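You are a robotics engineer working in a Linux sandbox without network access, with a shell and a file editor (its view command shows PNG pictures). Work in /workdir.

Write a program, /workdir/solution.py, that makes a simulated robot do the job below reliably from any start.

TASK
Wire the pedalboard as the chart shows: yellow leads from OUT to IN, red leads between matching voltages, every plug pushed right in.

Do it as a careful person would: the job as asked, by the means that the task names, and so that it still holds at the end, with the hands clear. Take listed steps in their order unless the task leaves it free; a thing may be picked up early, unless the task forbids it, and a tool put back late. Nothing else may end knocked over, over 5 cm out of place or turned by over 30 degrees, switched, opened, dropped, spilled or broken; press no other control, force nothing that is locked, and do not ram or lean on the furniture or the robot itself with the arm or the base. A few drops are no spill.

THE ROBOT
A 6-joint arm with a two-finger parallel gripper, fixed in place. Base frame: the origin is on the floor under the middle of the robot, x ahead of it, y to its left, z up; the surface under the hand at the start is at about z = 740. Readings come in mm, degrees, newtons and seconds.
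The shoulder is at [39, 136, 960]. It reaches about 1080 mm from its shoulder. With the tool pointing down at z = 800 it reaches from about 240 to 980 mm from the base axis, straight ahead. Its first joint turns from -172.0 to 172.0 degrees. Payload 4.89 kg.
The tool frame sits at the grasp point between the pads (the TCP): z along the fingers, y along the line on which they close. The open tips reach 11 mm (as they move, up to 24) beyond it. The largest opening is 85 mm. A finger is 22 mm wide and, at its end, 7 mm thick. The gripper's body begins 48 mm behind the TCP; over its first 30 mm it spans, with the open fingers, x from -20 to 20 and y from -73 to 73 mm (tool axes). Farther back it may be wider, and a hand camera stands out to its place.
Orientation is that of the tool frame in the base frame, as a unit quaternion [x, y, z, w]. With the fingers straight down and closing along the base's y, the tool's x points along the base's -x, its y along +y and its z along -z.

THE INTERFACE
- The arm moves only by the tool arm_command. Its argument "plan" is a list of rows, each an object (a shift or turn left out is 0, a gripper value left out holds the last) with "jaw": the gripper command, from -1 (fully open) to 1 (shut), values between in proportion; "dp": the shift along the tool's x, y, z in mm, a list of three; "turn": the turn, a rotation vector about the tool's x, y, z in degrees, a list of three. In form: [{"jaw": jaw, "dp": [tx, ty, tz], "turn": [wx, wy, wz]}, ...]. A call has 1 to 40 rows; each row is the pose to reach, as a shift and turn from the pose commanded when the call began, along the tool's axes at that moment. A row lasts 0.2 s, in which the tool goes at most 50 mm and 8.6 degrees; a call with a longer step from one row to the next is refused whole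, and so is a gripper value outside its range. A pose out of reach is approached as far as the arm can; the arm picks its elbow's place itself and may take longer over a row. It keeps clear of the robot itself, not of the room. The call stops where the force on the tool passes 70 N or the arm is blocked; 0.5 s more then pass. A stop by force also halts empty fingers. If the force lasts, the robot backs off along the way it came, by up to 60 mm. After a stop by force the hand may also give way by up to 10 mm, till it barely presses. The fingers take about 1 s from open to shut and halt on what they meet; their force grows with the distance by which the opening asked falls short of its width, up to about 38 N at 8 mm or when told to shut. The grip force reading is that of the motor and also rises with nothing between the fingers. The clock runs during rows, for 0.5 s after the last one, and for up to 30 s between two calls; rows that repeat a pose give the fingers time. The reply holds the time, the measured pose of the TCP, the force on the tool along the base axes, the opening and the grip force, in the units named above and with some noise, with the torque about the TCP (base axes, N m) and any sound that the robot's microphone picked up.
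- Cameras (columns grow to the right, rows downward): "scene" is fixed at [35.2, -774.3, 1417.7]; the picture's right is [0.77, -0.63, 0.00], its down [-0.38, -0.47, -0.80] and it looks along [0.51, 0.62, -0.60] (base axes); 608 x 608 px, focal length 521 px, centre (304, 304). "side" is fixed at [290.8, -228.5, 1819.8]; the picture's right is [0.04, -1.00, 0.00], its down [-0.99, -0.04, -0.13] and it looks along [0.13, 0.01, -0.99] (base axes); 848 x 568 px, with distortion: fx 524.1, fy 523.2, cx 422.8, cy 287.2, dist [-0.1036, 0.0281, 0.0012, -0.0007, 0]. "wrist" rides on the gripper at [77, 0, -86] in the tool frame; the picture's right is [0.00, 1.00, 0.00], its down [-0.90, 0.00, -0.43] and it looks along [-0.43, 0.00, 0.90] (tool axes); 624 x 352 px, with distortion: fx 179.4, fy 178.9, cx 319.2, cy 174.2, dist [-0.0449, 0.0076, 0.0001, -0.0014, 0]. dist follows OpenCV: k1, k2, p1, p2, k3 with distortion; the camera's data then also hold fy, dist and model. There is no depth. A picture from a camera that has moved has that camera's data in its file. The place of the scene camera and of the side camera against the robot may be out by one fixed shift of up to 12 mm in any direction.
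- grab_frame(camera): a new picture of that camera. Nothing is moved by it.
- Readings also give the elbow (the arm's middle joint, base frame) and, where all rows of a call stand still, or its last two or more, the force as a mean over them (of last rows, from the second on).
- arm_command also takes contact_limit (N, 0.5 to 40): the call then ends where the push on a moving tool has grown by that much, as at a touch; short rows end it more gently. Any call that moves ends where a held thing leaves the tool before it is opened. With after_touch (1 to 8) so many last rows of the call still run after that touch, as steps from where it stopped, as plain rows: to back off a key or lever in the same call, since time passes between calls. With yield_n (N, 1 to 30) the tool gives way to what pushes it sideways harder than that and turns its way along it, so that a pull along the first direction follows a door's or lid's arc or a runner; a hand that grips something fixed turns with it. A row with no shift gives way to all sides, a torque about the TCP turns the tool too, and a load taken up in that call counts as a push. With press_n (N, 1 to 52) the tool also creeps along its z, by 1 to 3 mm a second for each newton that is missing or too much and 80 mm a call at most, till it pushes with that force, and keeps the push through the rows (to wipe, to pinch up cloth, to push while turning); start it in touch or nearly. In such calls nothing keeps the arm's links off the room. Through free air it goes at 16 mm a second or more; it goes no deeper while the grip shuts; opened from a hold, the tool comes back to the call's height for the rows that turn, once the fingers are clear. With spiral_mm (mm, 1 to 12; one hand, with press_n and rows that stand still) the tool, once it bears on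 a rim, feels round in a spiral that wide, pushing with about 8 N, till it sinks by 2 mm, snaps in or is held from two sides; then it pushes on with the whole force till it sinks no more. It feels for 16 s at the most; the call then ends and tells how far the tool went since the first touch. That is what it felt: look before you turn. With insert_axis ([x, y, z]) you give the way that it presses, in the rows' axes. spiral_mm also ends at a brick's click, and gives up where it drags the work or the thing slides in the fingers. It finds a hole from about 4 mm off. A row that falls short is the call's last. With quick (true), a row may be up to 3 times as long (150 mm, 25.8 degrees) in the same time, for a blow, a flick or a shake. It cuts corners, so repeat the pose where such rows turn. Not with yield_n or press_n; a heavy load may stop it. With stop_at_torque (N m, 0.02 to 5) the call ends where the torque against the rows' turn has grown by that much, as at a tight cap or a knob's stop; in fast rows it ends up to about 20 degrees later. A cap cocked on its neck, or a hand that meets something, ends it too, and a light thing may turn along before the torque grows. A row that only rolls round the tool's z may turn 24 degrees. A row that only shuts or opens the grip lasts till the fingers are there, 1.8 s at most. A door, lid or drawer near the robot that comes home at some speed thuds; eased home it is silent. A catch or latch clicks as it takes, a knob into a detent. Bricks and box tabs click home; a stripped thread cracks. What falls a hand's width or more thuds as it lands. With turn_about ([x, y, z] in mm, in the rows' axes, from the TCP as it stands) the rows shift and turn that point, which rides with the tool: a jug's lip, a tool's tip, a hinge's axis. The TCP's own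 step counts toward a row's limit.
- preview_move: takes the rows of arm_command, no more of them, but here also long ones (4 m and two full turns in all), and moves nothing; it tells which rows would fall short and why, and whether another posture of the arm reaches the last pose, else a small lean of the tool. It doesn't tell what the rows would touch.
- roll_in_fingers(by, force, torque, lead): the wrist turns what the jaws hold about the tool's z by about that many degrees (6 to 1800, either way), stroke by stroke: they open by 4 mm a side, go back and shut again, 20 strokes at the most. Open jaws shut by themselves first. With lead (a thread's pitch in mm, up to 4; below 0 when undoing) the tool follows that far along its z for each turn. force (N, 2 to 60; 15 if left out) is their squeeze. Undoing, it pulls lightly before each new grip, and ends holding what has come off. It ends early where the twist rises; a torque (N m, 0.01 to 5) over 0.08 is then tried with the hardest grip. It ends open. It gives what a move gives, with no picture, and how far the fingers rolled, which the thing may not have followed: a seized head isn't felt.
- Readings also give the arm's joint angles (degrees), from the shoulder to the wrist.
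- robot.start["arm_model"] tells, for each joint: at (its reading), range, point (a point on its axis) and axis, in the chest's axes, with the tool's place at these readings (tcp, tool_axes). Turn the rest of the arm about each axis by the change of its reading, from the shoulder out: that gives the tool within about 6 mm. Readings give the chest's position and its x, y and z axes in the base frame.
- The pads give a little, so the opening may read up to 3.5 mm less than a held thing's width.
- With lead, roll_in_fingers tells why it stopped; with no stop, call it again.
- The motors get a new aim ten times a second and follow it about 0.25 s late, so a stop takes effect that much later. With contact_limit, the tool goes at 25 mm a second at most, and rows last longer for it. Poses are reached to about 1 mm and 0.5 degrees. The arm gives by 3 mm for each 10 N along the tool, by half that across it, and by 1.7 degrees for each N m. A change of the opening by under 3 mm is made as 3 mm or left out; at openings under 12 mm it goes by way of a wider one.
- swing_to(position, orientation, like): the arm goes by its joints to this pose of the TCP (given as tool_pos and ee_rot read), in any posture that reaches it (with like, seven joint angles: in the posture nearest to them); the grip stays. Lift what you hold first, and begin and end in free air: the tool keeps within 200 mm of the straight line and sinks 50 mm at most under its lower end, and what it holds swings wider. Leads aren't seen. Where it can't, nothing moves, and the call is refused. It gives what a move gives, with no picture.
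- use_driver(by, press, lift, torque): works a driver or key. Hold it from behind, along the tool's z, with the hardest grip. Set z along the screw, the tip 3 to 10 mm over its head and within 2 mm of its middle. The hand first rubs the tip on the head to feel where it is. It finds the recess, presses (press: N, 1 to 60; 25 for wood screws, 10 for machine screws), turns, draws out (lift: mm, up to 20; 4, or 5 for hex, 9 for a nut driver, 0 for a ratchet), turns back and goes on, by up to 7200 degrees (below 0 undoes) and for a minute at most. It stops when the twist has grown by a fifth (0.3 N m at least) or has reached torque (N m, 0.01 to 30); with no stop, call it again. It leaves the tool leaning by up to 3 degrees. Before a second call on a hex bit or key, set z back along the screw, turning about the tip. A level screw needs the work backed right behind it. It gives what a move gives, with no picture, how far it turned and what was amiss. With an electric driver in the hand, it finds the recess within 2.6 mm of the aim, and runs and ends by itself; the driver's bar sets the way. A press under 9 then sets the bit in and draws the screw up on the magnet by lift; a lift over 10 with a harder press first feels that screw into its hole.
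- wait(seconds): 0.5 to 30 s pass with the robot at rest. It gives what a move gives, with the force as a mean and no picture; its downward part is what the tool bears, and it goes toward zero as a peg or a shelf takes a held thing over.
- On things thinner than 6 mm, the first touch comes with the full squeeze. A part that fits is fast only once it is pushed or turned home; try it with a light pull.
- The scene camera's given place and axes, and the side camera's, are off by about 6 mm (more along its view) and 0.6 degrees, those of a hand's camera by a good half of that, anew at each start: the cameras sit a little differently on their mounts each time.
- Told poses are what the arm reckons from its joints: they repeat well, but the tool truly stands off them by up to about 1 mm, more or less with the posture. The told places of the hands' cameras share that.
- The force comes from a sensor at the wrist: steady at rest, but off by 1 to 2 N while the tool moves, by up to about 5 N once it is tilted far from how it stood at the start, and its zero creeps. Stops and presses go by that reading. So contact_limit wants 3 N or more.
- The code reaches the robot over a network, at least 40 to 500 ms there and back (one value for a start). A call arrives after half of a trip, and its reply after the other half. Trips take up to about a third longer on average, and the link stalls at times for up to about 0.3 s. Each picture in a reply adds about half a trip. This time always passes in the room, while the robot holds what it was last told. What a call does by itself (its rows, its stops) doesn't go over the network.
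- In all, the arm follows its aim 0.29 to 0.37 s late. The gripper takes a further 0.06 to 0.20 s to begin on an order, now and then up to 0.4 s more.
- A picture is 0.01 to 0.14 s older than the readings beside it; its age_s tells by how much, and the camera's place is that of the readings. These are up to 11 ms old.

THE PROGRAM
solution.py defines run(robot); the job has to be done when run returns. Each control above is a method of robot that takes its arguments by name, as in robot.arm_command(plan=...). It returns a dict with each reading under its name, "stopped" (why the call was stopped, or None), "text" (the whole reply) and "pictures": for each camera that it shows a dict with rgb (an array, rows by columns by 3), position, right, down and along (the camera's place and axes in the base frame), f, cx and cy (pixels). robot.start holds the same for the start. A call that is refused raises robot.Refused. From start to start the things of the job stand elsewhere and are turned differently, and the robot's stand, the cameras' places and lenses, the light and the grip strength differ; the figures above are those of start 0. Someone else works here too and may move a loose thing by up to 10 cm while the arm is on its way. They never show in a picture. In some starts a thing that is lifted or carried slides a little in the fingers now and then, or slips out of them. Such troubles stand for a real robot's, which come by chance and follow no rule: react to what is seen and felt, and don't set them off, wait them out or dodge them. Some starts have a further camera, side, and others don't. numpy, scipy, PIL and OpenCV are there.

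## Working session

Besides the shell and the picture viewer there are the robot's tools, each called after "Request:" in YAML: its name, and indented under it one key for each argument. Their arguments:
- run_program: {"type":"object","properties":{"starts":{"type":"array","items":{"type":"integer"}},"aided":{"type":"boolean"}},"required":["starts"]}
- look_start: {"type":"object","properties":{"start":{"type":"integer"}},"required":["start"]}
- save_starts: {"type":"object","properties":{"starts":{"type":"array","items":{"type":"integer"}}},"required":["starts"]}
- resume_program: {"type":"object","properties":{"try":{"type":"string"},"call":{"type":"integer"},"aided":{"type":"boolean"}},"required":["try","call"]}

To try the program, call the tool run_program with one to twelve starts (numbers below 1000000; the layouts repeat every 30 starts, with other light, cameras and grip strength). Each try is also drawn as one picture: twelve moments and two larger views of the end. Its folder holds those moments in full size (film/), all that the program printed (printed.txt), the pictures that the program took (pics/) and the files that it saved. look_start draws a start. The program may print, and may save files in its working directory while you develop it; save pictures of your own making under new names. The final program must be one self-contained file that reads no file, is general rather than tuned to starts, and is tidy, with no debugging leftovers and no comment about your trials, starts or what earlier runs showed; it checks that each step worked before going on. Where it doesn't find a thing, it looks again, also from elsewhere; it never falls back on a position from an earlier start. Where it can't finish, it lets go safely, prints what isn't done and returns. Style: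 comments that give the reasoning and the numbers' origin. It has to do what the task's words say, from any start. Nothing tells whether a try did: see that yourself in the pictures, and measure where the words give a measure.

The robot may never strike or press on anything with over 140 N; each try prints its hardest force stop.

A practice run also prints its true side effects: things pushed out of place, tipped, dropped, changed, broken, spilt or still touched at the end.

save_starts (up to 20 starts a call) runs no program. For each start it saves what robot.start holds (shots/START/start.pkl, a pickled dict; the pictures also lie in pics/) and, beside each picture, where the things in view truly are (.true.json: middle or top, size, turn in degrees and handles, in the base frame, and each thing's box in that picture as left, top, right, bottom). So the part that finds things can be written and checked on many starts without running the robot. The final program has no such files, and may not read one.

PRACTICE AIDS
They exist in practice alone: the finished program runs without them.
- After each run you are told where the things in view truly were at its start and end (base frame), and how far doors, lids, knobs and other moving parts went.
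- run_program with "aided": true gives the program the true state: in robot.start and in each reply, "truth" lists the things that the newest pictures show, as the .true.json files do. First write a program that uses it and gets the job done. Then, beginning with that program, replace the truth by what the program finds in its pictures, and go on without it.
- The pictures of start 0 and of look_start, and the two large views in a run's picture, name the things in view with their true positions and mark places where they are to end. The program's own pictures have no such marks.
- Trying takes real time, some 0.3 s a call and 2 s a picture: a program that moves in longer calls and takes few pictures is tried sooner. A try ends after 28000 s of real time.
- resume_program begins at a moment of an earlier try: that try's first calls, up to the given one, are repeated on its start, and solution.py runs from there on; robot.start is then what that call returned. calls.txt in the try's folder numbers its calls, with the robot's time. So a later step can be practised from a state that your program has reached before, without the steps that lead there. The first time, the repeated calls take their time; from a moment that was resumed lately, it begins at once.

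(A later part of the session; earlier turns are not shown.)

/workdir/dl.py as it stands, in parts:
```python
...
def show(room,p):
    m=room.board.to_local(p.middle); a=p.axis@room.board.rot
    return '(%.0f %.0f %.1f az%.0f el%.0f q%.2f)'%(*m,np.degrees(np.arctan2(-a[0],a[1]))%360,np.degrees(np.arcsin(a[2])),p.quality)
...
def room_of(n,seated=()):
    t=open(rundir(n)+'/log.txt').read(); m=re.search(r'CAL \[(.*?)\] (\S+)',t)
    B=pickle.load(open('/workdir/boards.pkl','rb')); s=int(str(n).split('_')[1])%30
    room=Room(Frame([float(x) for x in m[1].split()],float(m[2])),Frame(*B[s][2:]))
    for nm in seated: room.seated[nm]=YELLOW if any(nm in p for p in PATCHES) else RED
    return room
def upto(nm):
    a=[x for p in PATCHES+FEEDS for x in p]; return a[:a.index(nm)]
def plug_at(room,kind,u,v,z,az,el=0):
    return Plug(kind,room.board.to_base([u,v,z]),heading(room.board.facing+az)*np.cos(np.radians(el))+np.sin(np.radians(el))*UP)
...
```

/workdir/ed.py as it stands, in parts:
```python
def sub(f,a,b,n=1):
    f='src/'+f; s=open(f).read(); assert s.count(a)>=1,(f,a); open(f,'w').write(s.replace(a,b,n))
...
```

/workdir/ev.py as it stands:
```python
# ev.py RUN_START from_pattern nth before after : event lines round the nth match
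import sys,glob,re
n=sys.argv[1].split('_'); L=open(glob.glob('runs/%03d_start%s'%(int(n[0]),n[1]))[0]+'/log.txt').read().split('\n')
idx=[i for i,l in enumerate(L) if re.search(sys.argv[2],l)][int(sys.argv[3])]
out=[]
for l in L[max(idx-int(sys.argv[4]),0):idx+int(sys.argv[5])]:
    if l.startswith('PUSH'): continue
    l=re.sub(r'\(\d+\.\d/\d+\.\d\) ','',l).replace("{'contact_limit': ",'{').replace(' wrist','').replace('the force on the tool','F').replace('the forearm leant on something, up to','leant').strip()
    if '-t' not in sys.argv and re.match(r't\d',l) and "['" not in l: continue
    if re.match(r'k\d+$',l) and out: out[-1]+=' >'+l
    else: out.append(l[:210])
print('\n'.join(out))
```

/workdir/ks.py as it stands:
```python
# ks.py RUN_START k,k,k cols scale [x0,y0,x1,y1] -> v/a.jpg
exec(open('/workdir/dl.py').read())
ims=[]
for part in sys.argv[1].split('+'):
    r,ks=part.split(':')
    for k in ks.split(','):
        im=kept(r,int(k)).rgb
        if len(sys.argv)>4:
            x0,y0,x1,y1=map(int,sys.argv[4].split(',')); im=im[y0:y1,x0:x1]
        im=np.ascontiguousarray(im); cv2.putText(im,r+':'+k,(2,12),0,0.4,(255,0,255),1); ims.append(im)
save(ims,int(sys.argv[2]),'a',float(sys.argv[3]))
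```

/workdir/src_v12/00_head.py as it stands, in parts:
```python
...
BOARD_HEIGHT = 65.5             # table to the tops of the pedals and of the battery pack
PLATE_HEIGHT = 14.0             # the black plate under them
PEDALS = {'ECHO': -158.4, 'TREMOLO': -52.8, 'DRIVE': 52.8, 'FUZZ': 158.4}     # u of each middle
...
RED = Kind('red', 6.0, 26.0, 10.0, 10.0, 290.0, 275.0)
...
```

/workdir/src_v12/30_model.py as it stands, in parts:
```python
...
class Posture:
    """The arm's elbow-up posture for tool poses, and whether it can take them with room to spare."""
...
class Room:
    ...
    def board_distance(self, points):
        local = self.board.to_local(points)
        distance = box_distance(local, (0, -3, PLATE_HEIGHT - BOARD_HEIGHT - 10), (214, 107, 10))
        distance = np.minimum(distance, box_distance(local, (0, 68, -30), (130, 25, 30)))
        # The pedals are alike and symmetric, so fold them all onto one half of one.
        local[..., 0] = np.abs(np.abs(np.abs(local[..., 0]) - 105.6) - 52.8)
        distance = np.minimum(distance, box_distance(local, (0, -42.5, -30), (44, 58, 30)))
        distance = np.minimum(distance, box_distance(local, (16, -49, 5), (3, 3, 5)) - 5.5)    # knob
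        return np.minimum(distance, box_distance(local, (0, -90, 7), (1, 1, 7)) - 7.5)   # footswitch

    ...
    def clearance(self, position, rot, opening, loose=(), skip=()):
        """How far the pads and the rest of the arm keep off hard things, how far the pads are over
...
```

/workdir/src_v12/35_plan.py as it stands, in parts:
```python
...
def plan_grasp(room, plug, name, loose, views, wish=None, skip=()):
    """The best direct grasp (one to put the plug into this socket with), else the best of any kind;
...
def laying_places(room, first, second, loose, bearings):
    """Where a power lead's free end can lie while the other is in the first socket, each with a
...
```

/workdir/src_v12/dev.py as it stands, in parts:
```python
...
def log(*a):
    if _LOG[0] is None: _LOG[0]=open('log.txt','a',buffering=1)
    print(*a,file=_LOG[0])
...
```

View /workdir/v/a.jpg

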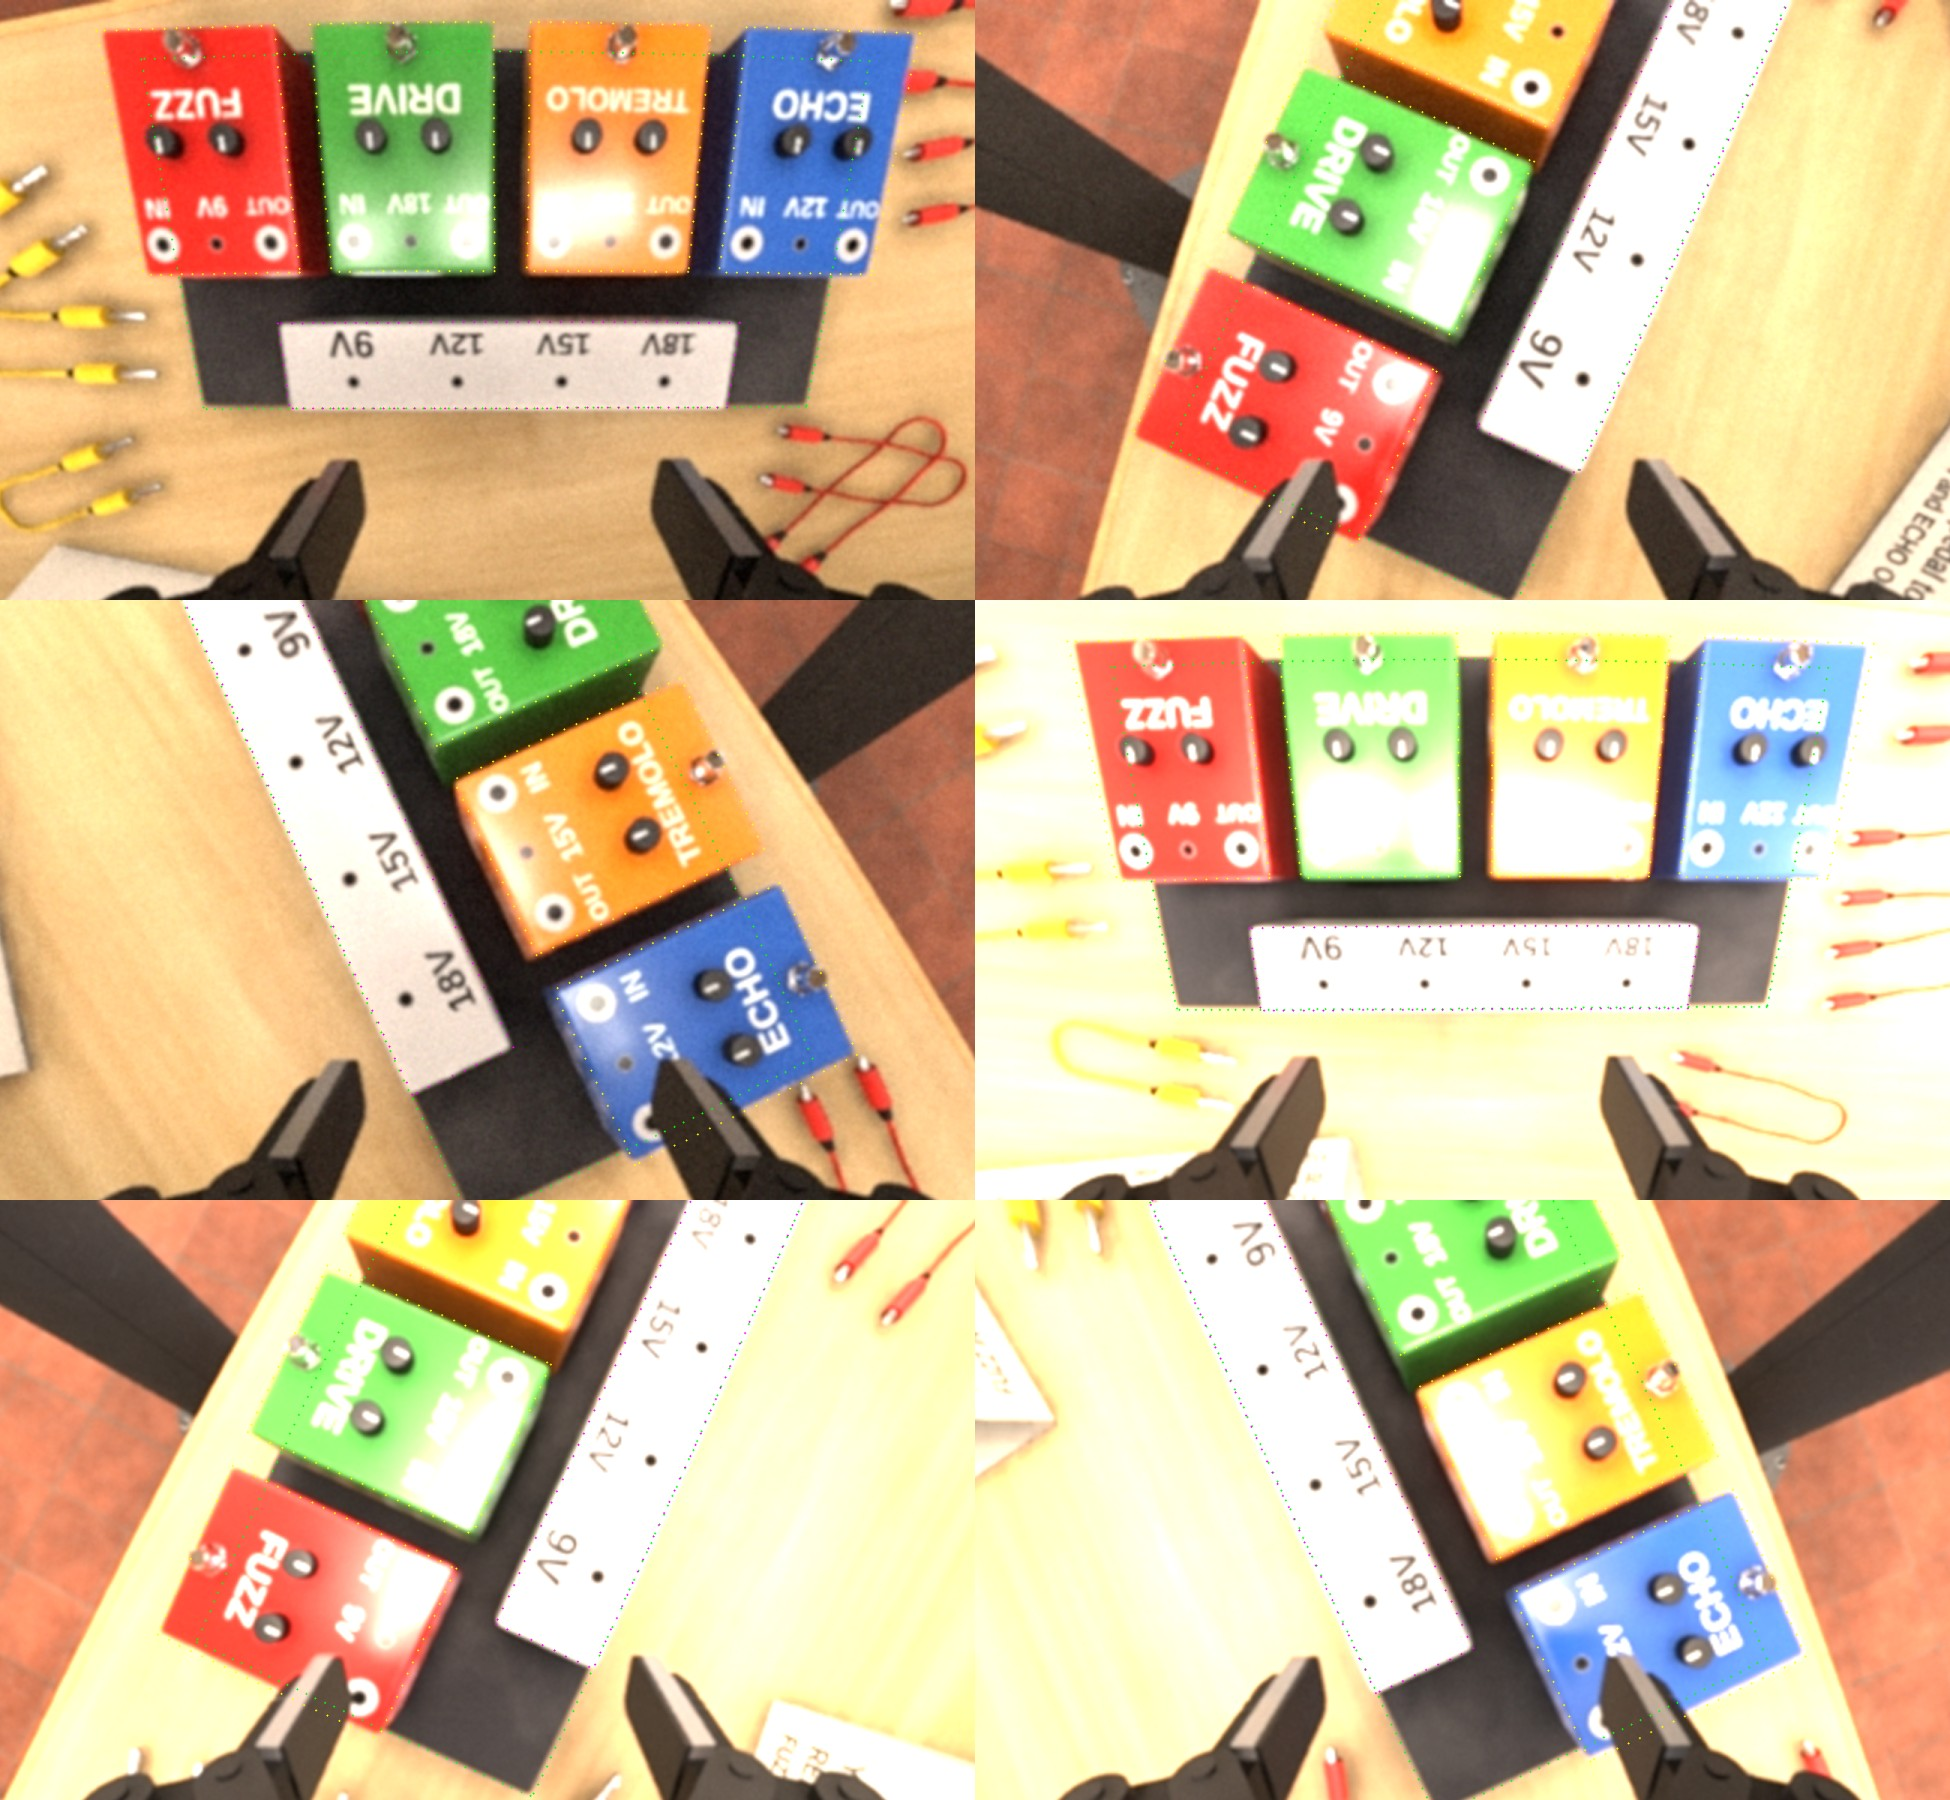

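```bash
cd /workdir && cat ed.py; grep -n "SETBACK\|BOARD AT\|TURNED\|^LAY" runs/045_start1309/log.txt; python3 ev.py 45_1309 '^SETBACK' 1 40 3 2>&1 | cut -c1-200 | tail -50
```

```text
def sub(f,a,b,n=1):
    f='src/'+f; s=open(f).read(); assert s.count(a)>=1,(f,a); open(f,'w').write(s.replace(a,b,n))
def between(f,a,b,new):
    f='src/'+f; s=open(f).read(); i=s.index(a); j=s.index(b,i) if b else len(s); open(f,'w').write(s[:i]+new+s[j:])
H,B,P,M,L,A,J='00_head.py','10_board.py','20_plugs.py','30_model.py','35_plan.py','40_arm.py','50_job.py'
393:LAY (-168 304 -59.5 az19 el0 q1.00)
445:TURNED (-182 299 -58.2 az22 el-0 q1.00)
465:TURNED (-182 299 -58.2 az23 el0 q1.00)
487:TURNED (-182 299 -57.5 az23 el-0 q1.00)
490:SETBACK ('18V', 'DRIVE DC') the free end cannot be taken the right way round
496:BOARD AT [-0.  -0.3  0. ] -0.05 10 [ 2.7 -6.4  0. ]
516:TURNED (-183 299 -58.6 az23 el-0 q1.00)
538:TURNED (-184 298 -58.0 az23 el-0 q1.00)
614:LAY (-137 292 -59.5 az26 el0 q1.00)
705:LAY (-386 76 -59.5 az71 el0 q1.00)
791:LAY (-17 292 -59.5 az26 el0 q1.00)
1134:SETBACK ('18V', 'DRIVE DC') the plug is not home in DRIVE DC
1143:BOARD AT [0.3 0.1 0. ] -0.09 2 [ 3.7 -6.7  0. ]
1215:SETBACK ('18V', 'DRIVE DC') the plug is not home in DRIVE DC
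1296:SETBACK ('18V', 'DRIVE DC') the plug is not home in DRIVE DC
1307:BOARD AT [ 0.6 -0.3  0. ] -0.15 2 [4.8 4.3 0. ]
1314:SETBACK ('18V', 'DRIVE DC') something is in the way
FELT 0.2 >k150
STANDING DRIVE DC 0 -2.625 -0.0 0.72
PRESS 6.9 0.0
FELT 0.4 >k151
STANDING DRIVE DC 0 -1.625 0.1 0.84
SETBACK ('18V', 'DRIVE DC') the plug is not home in DRIVE DC >k152
```

```bash
cd /workdir && sed -n '412,600p' runs/045_start1309/log.txt | grep -v "^   t" | cut -c1-200; echo ......; sed -n '868,1400p' runs/045_start1309/log.txt | grep -v "^   t\|^PUSH" | cut -c1-160 | tr '\n' '|' | sed 's/|   k/ k/g' | tr '|' '\n'
```

```text
PRESS 7.1 0.0
PUSH 0.0 [-1.9  0.8  9.1] False
PUSH 0.2 [-1.2  0.1 17.1] False
PUSH 4.3 [ 0.4  1.4 16.8] True
FELT 3.2
   k067 wrist
STANDING 18V 0 -0.375 -0.6 0.98 
   k068 wrist
SCAN red -168 304 ['(-177 290 -59.5 az9 el0 q0.89)']
   k069 wrist
FIT 2 (-177 290 -60.3 az9 el0 q0.95)
   k070 wrist
FIT 3 (-178 291 -60.4 az9 el0 q0.95)
GRASP 2.0 [193.   0.  -0.] 90.0 False 
TURNED (-182 299 -58.2 az22 el-0 q1.00)
   k071 wrist
SCAN red -182 299 ['(-181 295 -59.5 az9 el0 q0.89)']
   k072 wrist
FIT 2 (-181 295 -60.6 az10 el0 q0.95)
   k073 wrist
FIT 3 (-181 296 -60.7 az10 el0 q0.94)
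GRASP 2.0 [194.  -0.  -0.] 90.0 False 
TURNED (-182 299 -58.2 az23 el0 q1.00)
   k074 wrist
SCAN red -182 299 ['(-181 295 -59.5 az10 el0 q0.88)', '(-168 103 -59.5 az26 el0 q0.51)']
   k075 wrist
FIT 2 (-181 296 -60.9 az10 el0 q0.94)
   k076 wrist
FIT 3 (-181 295 -60.6 az9 el1 q0.95)
GRASP -8.7 [193.  -0.  -0.] 90.0 False 
TURNED (-182 299 -57.5 az23 el-0 q1.00)
SETBACK ('18V', 'DRIVE DC') the free end cannot be taken the right way round
   k077 wrist
   k078 wrist
   k079 wrist
BOARD AT [-0.  -0.3  0. ] -0.05 10 [ 2.7 -6.4  0. ]
   k080 wrist
SCAN red -182 299 ['(-182 295 -59.5 az10 el0 q0.88)']
   k081 wrist
FIT 2 (-181 296 -60.8 az10 el0 q0.95)
   k082 wrist
FIT 3 (-181 295 -60.6 az10 el1 q0.95)
GRASP -8.7 [193.  -0.  -0.] 90.0 False 
TURNED (-183 299 -58.6 az23 el-0 q1.00)
   k083 wrist
SCAN red -183 299 ['(-182 295 -59.5 az10 el0 q0.87)', '(-167 101 -59.5 az26 el0 q0.50)']
   k084 wrist
FIT 2 (-182 296 -60.7 az10 el1 q0.94)
   k085 wrist
FIT 3 (-182 295 -60.6 az9 el1 q0.95)
GRASP -8.7 [194.  -0.  -0.] 90.0 False 
TURNED (-184 298 -58.0 az23 el-0 q1.00)
   k086 wrist
SCAN red -184 298 ['(-183 295 -59.5 az10 el0 q0.89)', '(-167 100 -59.5 az26 el0 q0.51)']
   k087 wrist
FIT 2 (-183 295 -60.8 az10 el1 q0.96)
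   k088 wrist
FIT 3 (-183 295 -60.6 az10 el1 q0.96)
GRASP 6.8 [14. 32.  0.] 58.0 True 
   k089 wrist
HOLD 1.125 
PROBE 0 0 1.9 [-0.1  0.2 -3.4] [-1.6 -1.4  9.4]
PUSH 1.5 [ 0.5  0.2 15.2] False
   k090 wrist
HOLD -0.125 
   k091 wrist
STANDING DRIVE DC 0 -5.625 -0.0 1.01 
PRESS 6.9 0.0
PUSH 0.2 [-1.6 -0.4  9.1] False
PUSH 0.5 [-0.4  1.  17.8] False
PUSH 3.3 [-0.4  0.6 23.1] False
PUSH 5.4 [-1.   1.5 27.6] True
FELT 3.7
   k092 wrist
STANDING DRIVE DC 0 -1.125 0.0 1.03 
   k093 wrist
   k094 wrist
BOARD red -167 100 ['(-286 -14 -60.5 az275 el10 q0.81)', '(-289 28 -60.8 az273 el8 q0.80)', '(-291 66 -61.1 az278 el6 q0.78)', '(-297 108 -61.7 az276 el9 q0.73)']
......
FELT 2.9 k132 wrist
STANDING FUZZ DC 0 -0.625 -0.8 0.7  k133 wrist
STANDING ECHO IN 0 -1.875 0.0 0.72 
STANDING TREMOLO IN 0 -1.625 1.8 0.55 
STANDING DRIVE OUT 0 -1.625 0.3 0.87 
STANDING TREMOLO DC 0 -1.375 -0.5 0.74 
STANDING ECHO DC 0 -1.375 1.4 0.8 
INSPECT ECHO IN 1.875 1 k134 wrist
STANDING ECHO IN 0 -1.375 0.4 0.74 
STANDING TREMOLO OUT 0 -2.375 -1.4 0.51 
STANDING TREMOLO IN 0 -1.625 -0.2 0.64 
STANDING TREMOLO DC 0 -1.625 -0.6 0.61 
STANDING ECHO DC 0 -1.125 0.6 0.91 
INSPECT TREMOLO OUT 2.375 1
INSPECT TREMOLO IN 1.625 0
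INSPECT DRIVE OUT 1.625 0 k135 wrist
STANDING TREMOLO IN 0 -1.125 2.8 0.5 
STANDING DRIVE OUT 0 -0.875 0.7 0.8 
STANDING FUZZ OUT 0 -0.875 -0.9 0.6 
STANDING DRIVE IN 0 -1.125 -0.6 0.76 
STANDING DRIVE DC 0 -5.375 0.2 0.52 
STANDING TREMOLO DC 0 -0.875 -0.1 0.92 
STANDING FUZZ DC 0 -1.625 0.4 0.39 
INSPECT FUZZ OUT 0.875 1
INSPECT DRIVE IN 1.125 0 k136 wrist
STANDING ECHO IN 0 -3.875 -0.4 0.37 
STANDING ECHO DC 0 -1.875 -0.6 0.6  k137 wrist
STANDING 18V 0 -1.625 -0.5 0.57 
STANDING 15V 0 -0.875 -0.8 0.55 
INSPECT 18V 1.625 2 k138 wrist
STANDING TREMOLO IN 0 -2.625 1.2 0.53 
STANDING DRIVE OUT 0 -2.875 2.6 0.43 
STANDING FUZZ OUT 0 -2.125 0.3 0.49 
STANDING DRIVE IN 0 -2.375 -0.3 0.44 
STANDING DRIVE DC 0 -6.125 0.1 0.34 
STANDING FUZZ DC 0 -3.125 -4.0 -0.1  k139 wrist
STANDING TREMOLO IN 0 -1.625 0.6 0.5 
STANDING DRIVE OUT 0 -1.375 0.7 0.74 
STANDING FUZZ OUT 0 -1.375 -1.0 0.68 
STANDING DRIVE IN 0 -1.375 0.7 0.73 
STANDING DRIVE DC 0 -5.875 0.0 0.45 
STANDING TREMOLO DC 0 -1.375 0.4 0.81 
STANDING FUZZ DC 0 -1.875 0.2 0.42 
INSPECT DRIVE DC 5.375 2 k140 wrist
STANDING DRIVE DC 0 -5.625 0.2 0.5  k141 wrist
STANDING DRIVE DC 0 -5.125 -0.3 0.48 
PRESS 6.0 0.0
FELT 0.2 k142 wrist
STANDING DRIVE DC 0 -2.875 0.2 0.73 
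PRESS 6.4 0.0
FELT 0.3 k143 wrist
STANDING DRIVE DC 0 -3.125 0.0 0.61 
PRESS 6.4 0.0
FELT 0.3 k144 wrist
STANDING DRIVE DC 0 -2.375 -0.3 0.78 
INSPECT 15V 0.875 0
INSPECT TREMOLO DC 0.875 0
INSPECT ECHO DC 1.125 0 k145 wrist k146 wrist
STANDING 15V 0 -1.375 1.0 0.57 
STANDING 12V 0 -1.625 -0.6 0.72 
STANDING 9V 0 -1.625 -0.7 0.71 
INSPECT 12V 1.625 2
INSPECT 9V 1.625 0
INSPECT FUZZ DC 1.625 0 k147 wrist
STANDING DRIVE DC 0 -3.375 -0.2 0.73  k148 wrist
STANDING DRIVE DC 0 -2.125 -0.1 0.78 
PRESS 6.9 0.0
FELT 0.4 k149 wrist
STANDING DRIVE DC 0 -2.375 -0.1 0.78 
PRESS 6.4 0.0
FELT 0.2 k150 wrist
STANDING DRIVE DC 0 -2.625 -0.0 0.72 
PRESS 6.9 0.0
FELT 0.4 k151 wrist
STANDING DRIVE DC 0 -1.625 0.1 0.84 
SETBACK ('18V', 'DRIVE DC') the plug is not home in DRIVE DC k152 wrist k153 wrist k154 wrist
BOARD AT [0.3 0.1 0. ] -0.09 2 [ 3.7 -6.7  0. ] k155 wrist
STANDING DRIVE DC 0 -2.625 0.5 0.81  k156 wrist
STANDING DRIVE DC 0 -1.625 0.1 0.86 
PRESS 6.9 0.0
FELT 0.3 k157 wrist
STANDING DRIVE DC 0 -6.625 0.2 0.54 
PRESS 2.3 0.0
PRESS 2.3 2.5
PRESS 2.1 5.0 k158 wrist
STANDING DRIVE DC 0 -2.875 0.1 0.75 
PRESS 6.4 0.0
FELT 0.1 k159 wrist
STANDING DRIVE DC 0 -2.125 -0.3 0.81 
SETBACK ('18V', 'DRIVE DC') the plug is not home in DRIVE DC k160 wrist k161 wrist k162 wrist k163 wrist
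STANDING DRIVE DC 0 -3.125 0.4 0.77  k164 wrist
STANDING DRIVE DC 0 -2.125 -0.1 0.81 
PRESS 6.9 0.0
FELT 0.4 k165 wrist
STANDING DRIVE DC 0 -6.625 0.3 0.54 
PRESS 2.3 0.0
PRESS 2.3 2.5
PRESS 2.3 5.0 k166 wrist
STANDING DRIVE DC 0 -2.625 0.2 0.78 
PRESS 6.9 0.0
FELT 0.2 k167 wrist
STANDING DRIVE DC 0 -6.375 -0.6 0.45 
SETBACK ('18V', 'DRIVE DC') the plug is not home in DRIVE DC k168 wrist
RESYNC [0.1 1.  0.1] k169 wrist k170 wrist
BOARD AT [ 0.6 -0.3  0. ] -0.15 2 [4.8 4.3 0. ] k171 wrist
STANDING DRIVE DC 0 -6.375 -0.0 0.47 
GRASP 20.4 [184. -36.   0.] 36.0 True 
SETBACK ('18V', 'DRIVE DC') something is in the way k172 wrist
RESYNC [-0.1  0.   0.1] k173 wrist k174 wrist k175 wrist
STANDING DRIVE DC 0 -1.375 -0.1 0.85  k176 wrist
STANDING DRIVE DC 0 -0.625 -0.9 0.91 
PRESS 7.1 0.0
FELT 0.3 k177 wrist
STANDING DRIVE DC 0 -2.375 -0.1 0.79 
PRESS 6.4 0.0
FELT 0.2 k178 wrist
STANDING DRIVE DC 0 -0.125 -0.2 0.93  k179 wrist
STANDING ECHO IN 0 -1.875 1.5 0.75 
STANDING TREMOLO IN 0 -1.625 1.0 0.49 
STANDING DRIVE OUT 0 -1.625 0.4 0.84 
STANDING TREMOLO DC 0 -1.375 -0.7 0.75 
STANDING ECHO DC 0 -1.375 0.7 0.85 
INSPECT ECHO IN 1.875 1 k180 wrist
STANDING ECHO IN 0 -1.375 -0.5 0.71 
STANDING TREMOLO OUT 0 -2.375 -1.8 0.53 
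STANDING TREMOLO IN 0 -1.625 1.2 0.58 
STANDING TREMOLO DC 0 -1.375 -1.0 0.65 
STANDING ECHO DC 0 -1.125 0.2 0.91 
INSPECT TREMOLO OUT 2.375 1
INSPECT TREMOLO IN 1.625 0
INSPECT DRIVE OUT 1.625 0
```

```bash
cd /workdir && cat > t54.py <<'E'
import glob,re
for d in sorted(glob.glob('runs/0[34]*_start*')):
    try: L=open(d+'/log.txt').read().split('\n')
    except: continue
    out=[]
    for i,l in enumerate(L):
        if l.startswith('FELT'):
            j=i
            while not L[j].startswith('PRESS'): j-=1
            P=[x for x in L[j:i] if x.startswith('PUSH')]
            if P and P[-1].endswith('True') or any('snap' in x for x in L[j:i]): continue
            F=re.findall(r'(-?[\d.]+)\s*\]',P[-1])[0] if P else '-'
            nx=[x for x in L[i:i+12] if x.startswith('STANDING')]
            out.append('%s/%sN>%s'%(l.split()[1],F,' '.join(nx[0].split()[1:-3]).replace(' 0 ',' ') if nx else '?'))
    if out: print(d[5:],'; '.join(out))
E
python3 t54.py | cut -c1-700; python3 ks.py 45_1309:139,140,141,142,157,178 3 3 220,60,420,260
```

```text
031_start62 2.9/54.1N>ECHO DC 0
033_start1206 4.2/52.5N>9V 0
033_start1216 0.0/55.4N>?
038_start1230 -0.4/53.7N>TREMOLO DC 0
042_start1281 4.7/55.N>9V 0; 0.2/56.1N>9V 0
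043_start1265 0.2/55.N>ECHO DC 0
044_start1265 0.1/55.6N>ECHO DC 0
045_start1309 0.6/52.2N>DRIVE IN 0; 0.2/54.3N>DRIVE DC 0; 0.3/56.3N>DRIVE DC 0; 0.3/56.4N>DRIVE DC 0; 0.4/56.1N>DRIVE DC 0; 0.2/56.4N>DRIVE DC 0; 0.4/56.4N>DRIVE DC 0; 0.3/53.7N>DRIVE DC 0; 0.1/56.5N>DRIVE DC 0; 0.4/58.N>DRIVE DC 0; 0.2/56.3N>DRIVE DC 0; 0.3/53.8N>DRIVE DC 0; 0.2/56.5N>DRIVE DC 0
(1200, 1800, 3)
```

View /workdir/v/a.jpg

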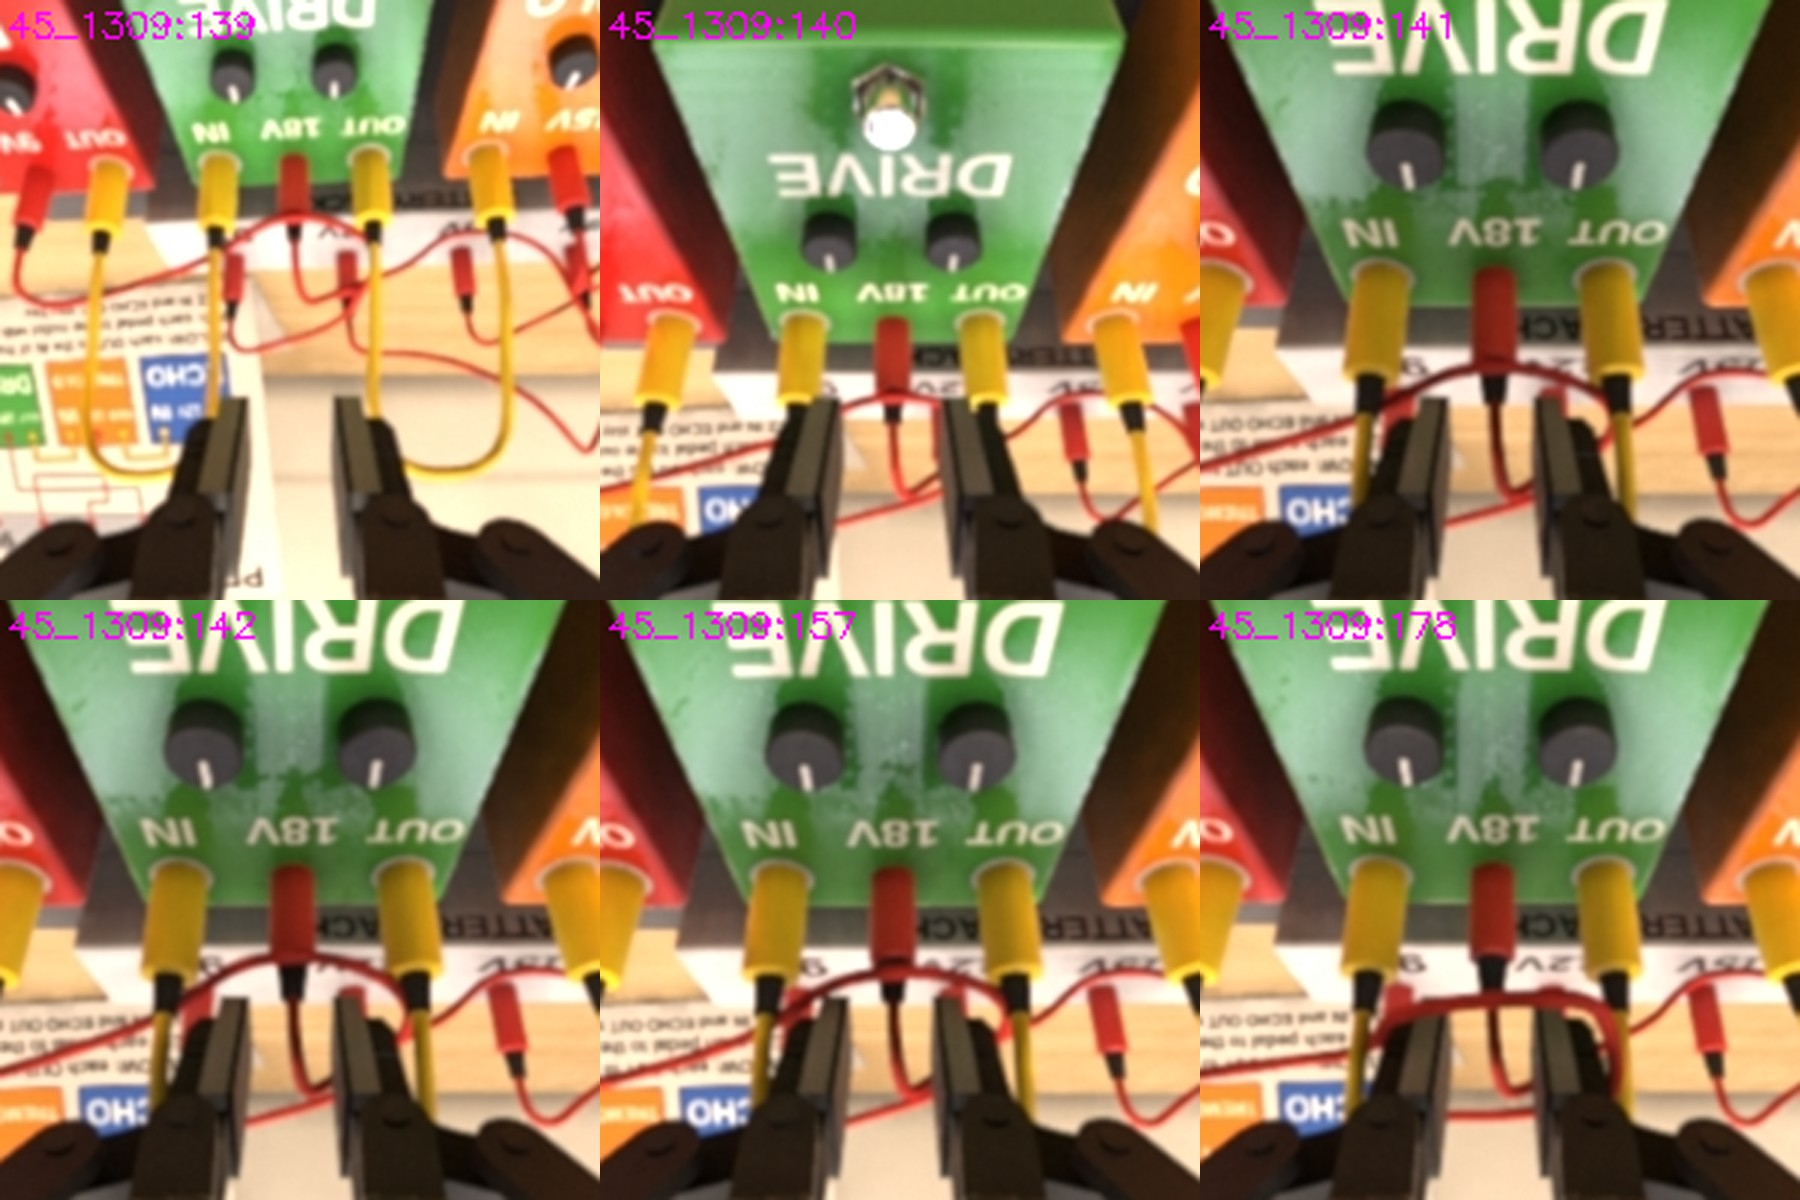

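```bash
cd /workdir && cat > e1.py <<'E'
from ed import *
sub(H,"PLATE_HEIGHT = 14.0             # the black plate under them","PLATE_HEIGHT = 20.5             # the black plate under them")
sub(M,"(0, -3, PLATE_HEIGHT - BOARD_HEIGHT - 10), (214, 107, 10))","(0, -2.5, PLATE_HEIGHT - BOARD_HEIGHT - 10), (217, 109.5, 10))")
E
python3 e1.py; cat > t55.py <<'E'
from dl import *
room=room_of('45_1309',upto('DRIVE DC'))
print(room.board.origin,room.board.facing)
for az in range(0,40,4):
    p=plug_at(room,RED,-182,295,-59.5,az); g=plan_grasp(room,p,'DRIVE DC',[],[])
    print(az,g and (round(g.score,1),g.direct,np.round(room.clearance(*g.pose,24.),0),Posture(*g.pose).span.round()))
for s,p in laying_places(room,'18V','DRIVE DC',[],np.arange(0,360,7.5)): print(round(s,1),show(room,p))
E
python3 t55.py
```

```text
[605.8   8.4 805.5] 3.6
0 (np.float64(10.0), False, array([174.,  31.,   1., 132., 117.]), np.float64(743.0))
4 (np.float64(10.0), False, array([173.,  31.,   1., 129., 117.]), np.float64(743.0))
8 (np.float64(10.0), False, array([172.,  31.,   1., 126., 117.]), np.float64(742.0))
12 (np.float64(14.8), True, array([162.,  28.,   2.,  94.,  18.]), np.float64(618.0))
16 (np.float64(14.8), True, array([161.,  28.,   2.,  93.,  19.]), np.float64(618.0))
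20 (np.float64(14.8), True, array([161.,  28.,   2.,  93.,  20.]), np.float64(619.0))
24 (np.float64(14.8), True, array([160.,  28.,   2.,  93.,  21.]), np.float64(621.0))
28 (np.float64(14.8), True, array([160.,  28.,   2.,  93.,  22.]), np.float64(623.0))
32 (np.float64(14.8), True, array([160.,  28.,   2.,  94.,  21.]), np.float64(626.0))
36 (np.float64(14.8), True, array([160.,  28.,   2.,  96.,  22.]), np.float64(629.0))
15.1 (-325 30 -59.5 az101 el0 q1.00)
14.8 (-168 304 -59.5 az19 el0 q1.00)
14.4 (-197 292 -59.5 az26 el0 q1.00)
13.9 (-329 61 -59.5 az94 el0 q1.00)
13.7 (-317 -1 -59.5 az109 el0 q1.00)
13.6 (-224 276 -59.5 az34 el0 q1.00)
12.7 (-249 257 -59.5 az41 el0 q1.00)
12.6 (-330 92 -59.5 az86 el0 q1.00)
11.7 (-271 235 -59.5 az49 el0 q1.00)
11.4 (-305 -30 -59.5 az116 el0 q1.00)
11.2 (-326 123 -59.5 az79 el0 q1.00)
10.7 (-290 210 -59.5 az56 el0 q1.00)
10.4 (-317 154 -59.5 az71 el0 q1.00)
10.1 (-306 183 -59.5 az64 el0 q1.00)
6.5 (-137 312 -59.5 az11 el0 q1.00)
6.2 (-13 304 -59.5 az341 el0 q1.00)
6.2 (16 293 -59.5 az334 el0 q1.00)
-1.8 (-44 313 -59.5 az349 el0 q1.00)
-1.9 (-106 316 -59.5 az4 el0 q1.00)
-1.9 (-75 317 -59.5 az356 el0 q1.00)
-7.2 (137 155 -59.5 az289 el0 q1.00)
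```

```bash
cd /workdir && grep -c "^TURNED" runs/03[1358]_*/log.txt runs/04[25]_*/log.txt | grep -v ":0"; echo; grep -c "^PUT" runs/03[1358]_*/log.txt runs/04[25]_*/log.txt | grep -v ":0"; echo; grep -h "^SETBACK" runs/03[1358]_*/log.txt runs/04[25]_*/log.txt | sed 's/^SETBACK ([^)]*) //' | sort | uniq -c | sort -rn; grep -h "^LAY" runs/04[25]_*/log.txt | awk '{print $5}' | sort | uniq -c | sort -rn | head -30
```

```text
runs/031_start88/log.txt:1
runs/033_start1210/log.txt:1
runs/035_start1219/log.txt:1
runs/042_start1274/log.txt:1
runs/042_start1288/log.txt:1
runs/045_start1301/log.txt:1
runs/045_start1309/log.txt:5

runs/031_start125/log.txt:2
runs/031_start134/log.txt:1
runs/031_start62/log.txt:2
runs/031_start68/log.txt:2
runs/031_start71/log.txt:2
runs/031_start86/log.txt:1
runs/031_start88/log.txt:1
runs/033_start1203/log.txt:1
runs/033_start1206/log.txt:2
runs/033_start1207/log.txt:2
runs/033_start1210/log.txt:1
runs/033_start1212/log.txt:2
runs/033_start1213/log.txt:3
runs/033_start1215/log.txt:2
runs/033_start1216/log.txt:2
runs/035_start1217/log.txt:2
runs/035_start1218/log.txt:2
runs/035_start1225/log.txt:1
runs/035_start1227/log.txt:1
runs/035_start1243/log.txt:2
runs/038_start1232/log.txt:1
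runs/038_start1235/log.txt:2
runs/038_start1237/log.txt:2
runs/038_start1238/log.txt:1
runs/038_start1241/log.txt:2
runs/038_start1244/log.txt:1
runs/038_start1246/log.txt:1
runs/038_start1256/log.txt:1
runs/042_start1262/log.txt:1
runs/042_start1263/log.txt:1
runs/042_start1265/log.txt:2
runs/042_start1272/log.txt:2
runs/042_start1274/log.txt:1
runs/042_start1276/log.txt:1
runs/042_start1285/log.txt:1
runs/042_start1288/log.txt:1
runs/045_start1295/log.txt:1
runs/045_start1296/log.txt:2
runs/045_start1297/log.txt:2
runs/045_start1298/log.txt:2
runs/045_start1300/log.txt:1
runs/045_start1301/log.txt:2
runs/045_start1305/log.txt:2
runs/045_start1308/log.txt:2

     33 there was no room to take the plug
     25 something is in the way
     10 the plug is not where it was
      4 the lead's other plug is not in sight
      4 no free yellow lead was found
      3 the plug is not home in DRIVE DC
      3 the lead has come out again
      1 the plug sits askew in the fingers
      1 the plug is not home in 9V
      1 the plug is not home in 18V
      1 the pin did not find 9V
      1 the hand has run into a cord
      1 the free end cannot be taken the right way round
      1 a move ended early (stopped in row 3: the force on the tool passed its limit at 80 N (the readings are from after the stop); the commanded pose is now the measured one)
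      1 a move ended early (stopped in row 3: the force on the tool passed its limit at 70 N (the readings are from after the stop); the commanded pose is now the measured one)
      1 a move ended early (stopped in row 2: the arm was blocked (forearm on something outside); the commanded pose is now the measured one)
      1 a move ended early (stopped in row 20: the force on the tool passed its limit at 70 N (the readings are from after the stop); the commanded pose is now the measured one)
      7 az76
      6 az72
      5 az61
      4 az75
      4 az74
      4 az67
      4 az30
      3 az69
      3 az59
      3 az58
      3 az26
      3 az25
      3 az24
      2 az97
      2 az73
      2 az70
      2 az68
      2 az64
      2 az60
      2 az57
      2 az38
      2 az27
      2 az106
      2 az105
      1 az99
      1 az98
      1 az95
      1 az92
      1 az91
      1 az89
```

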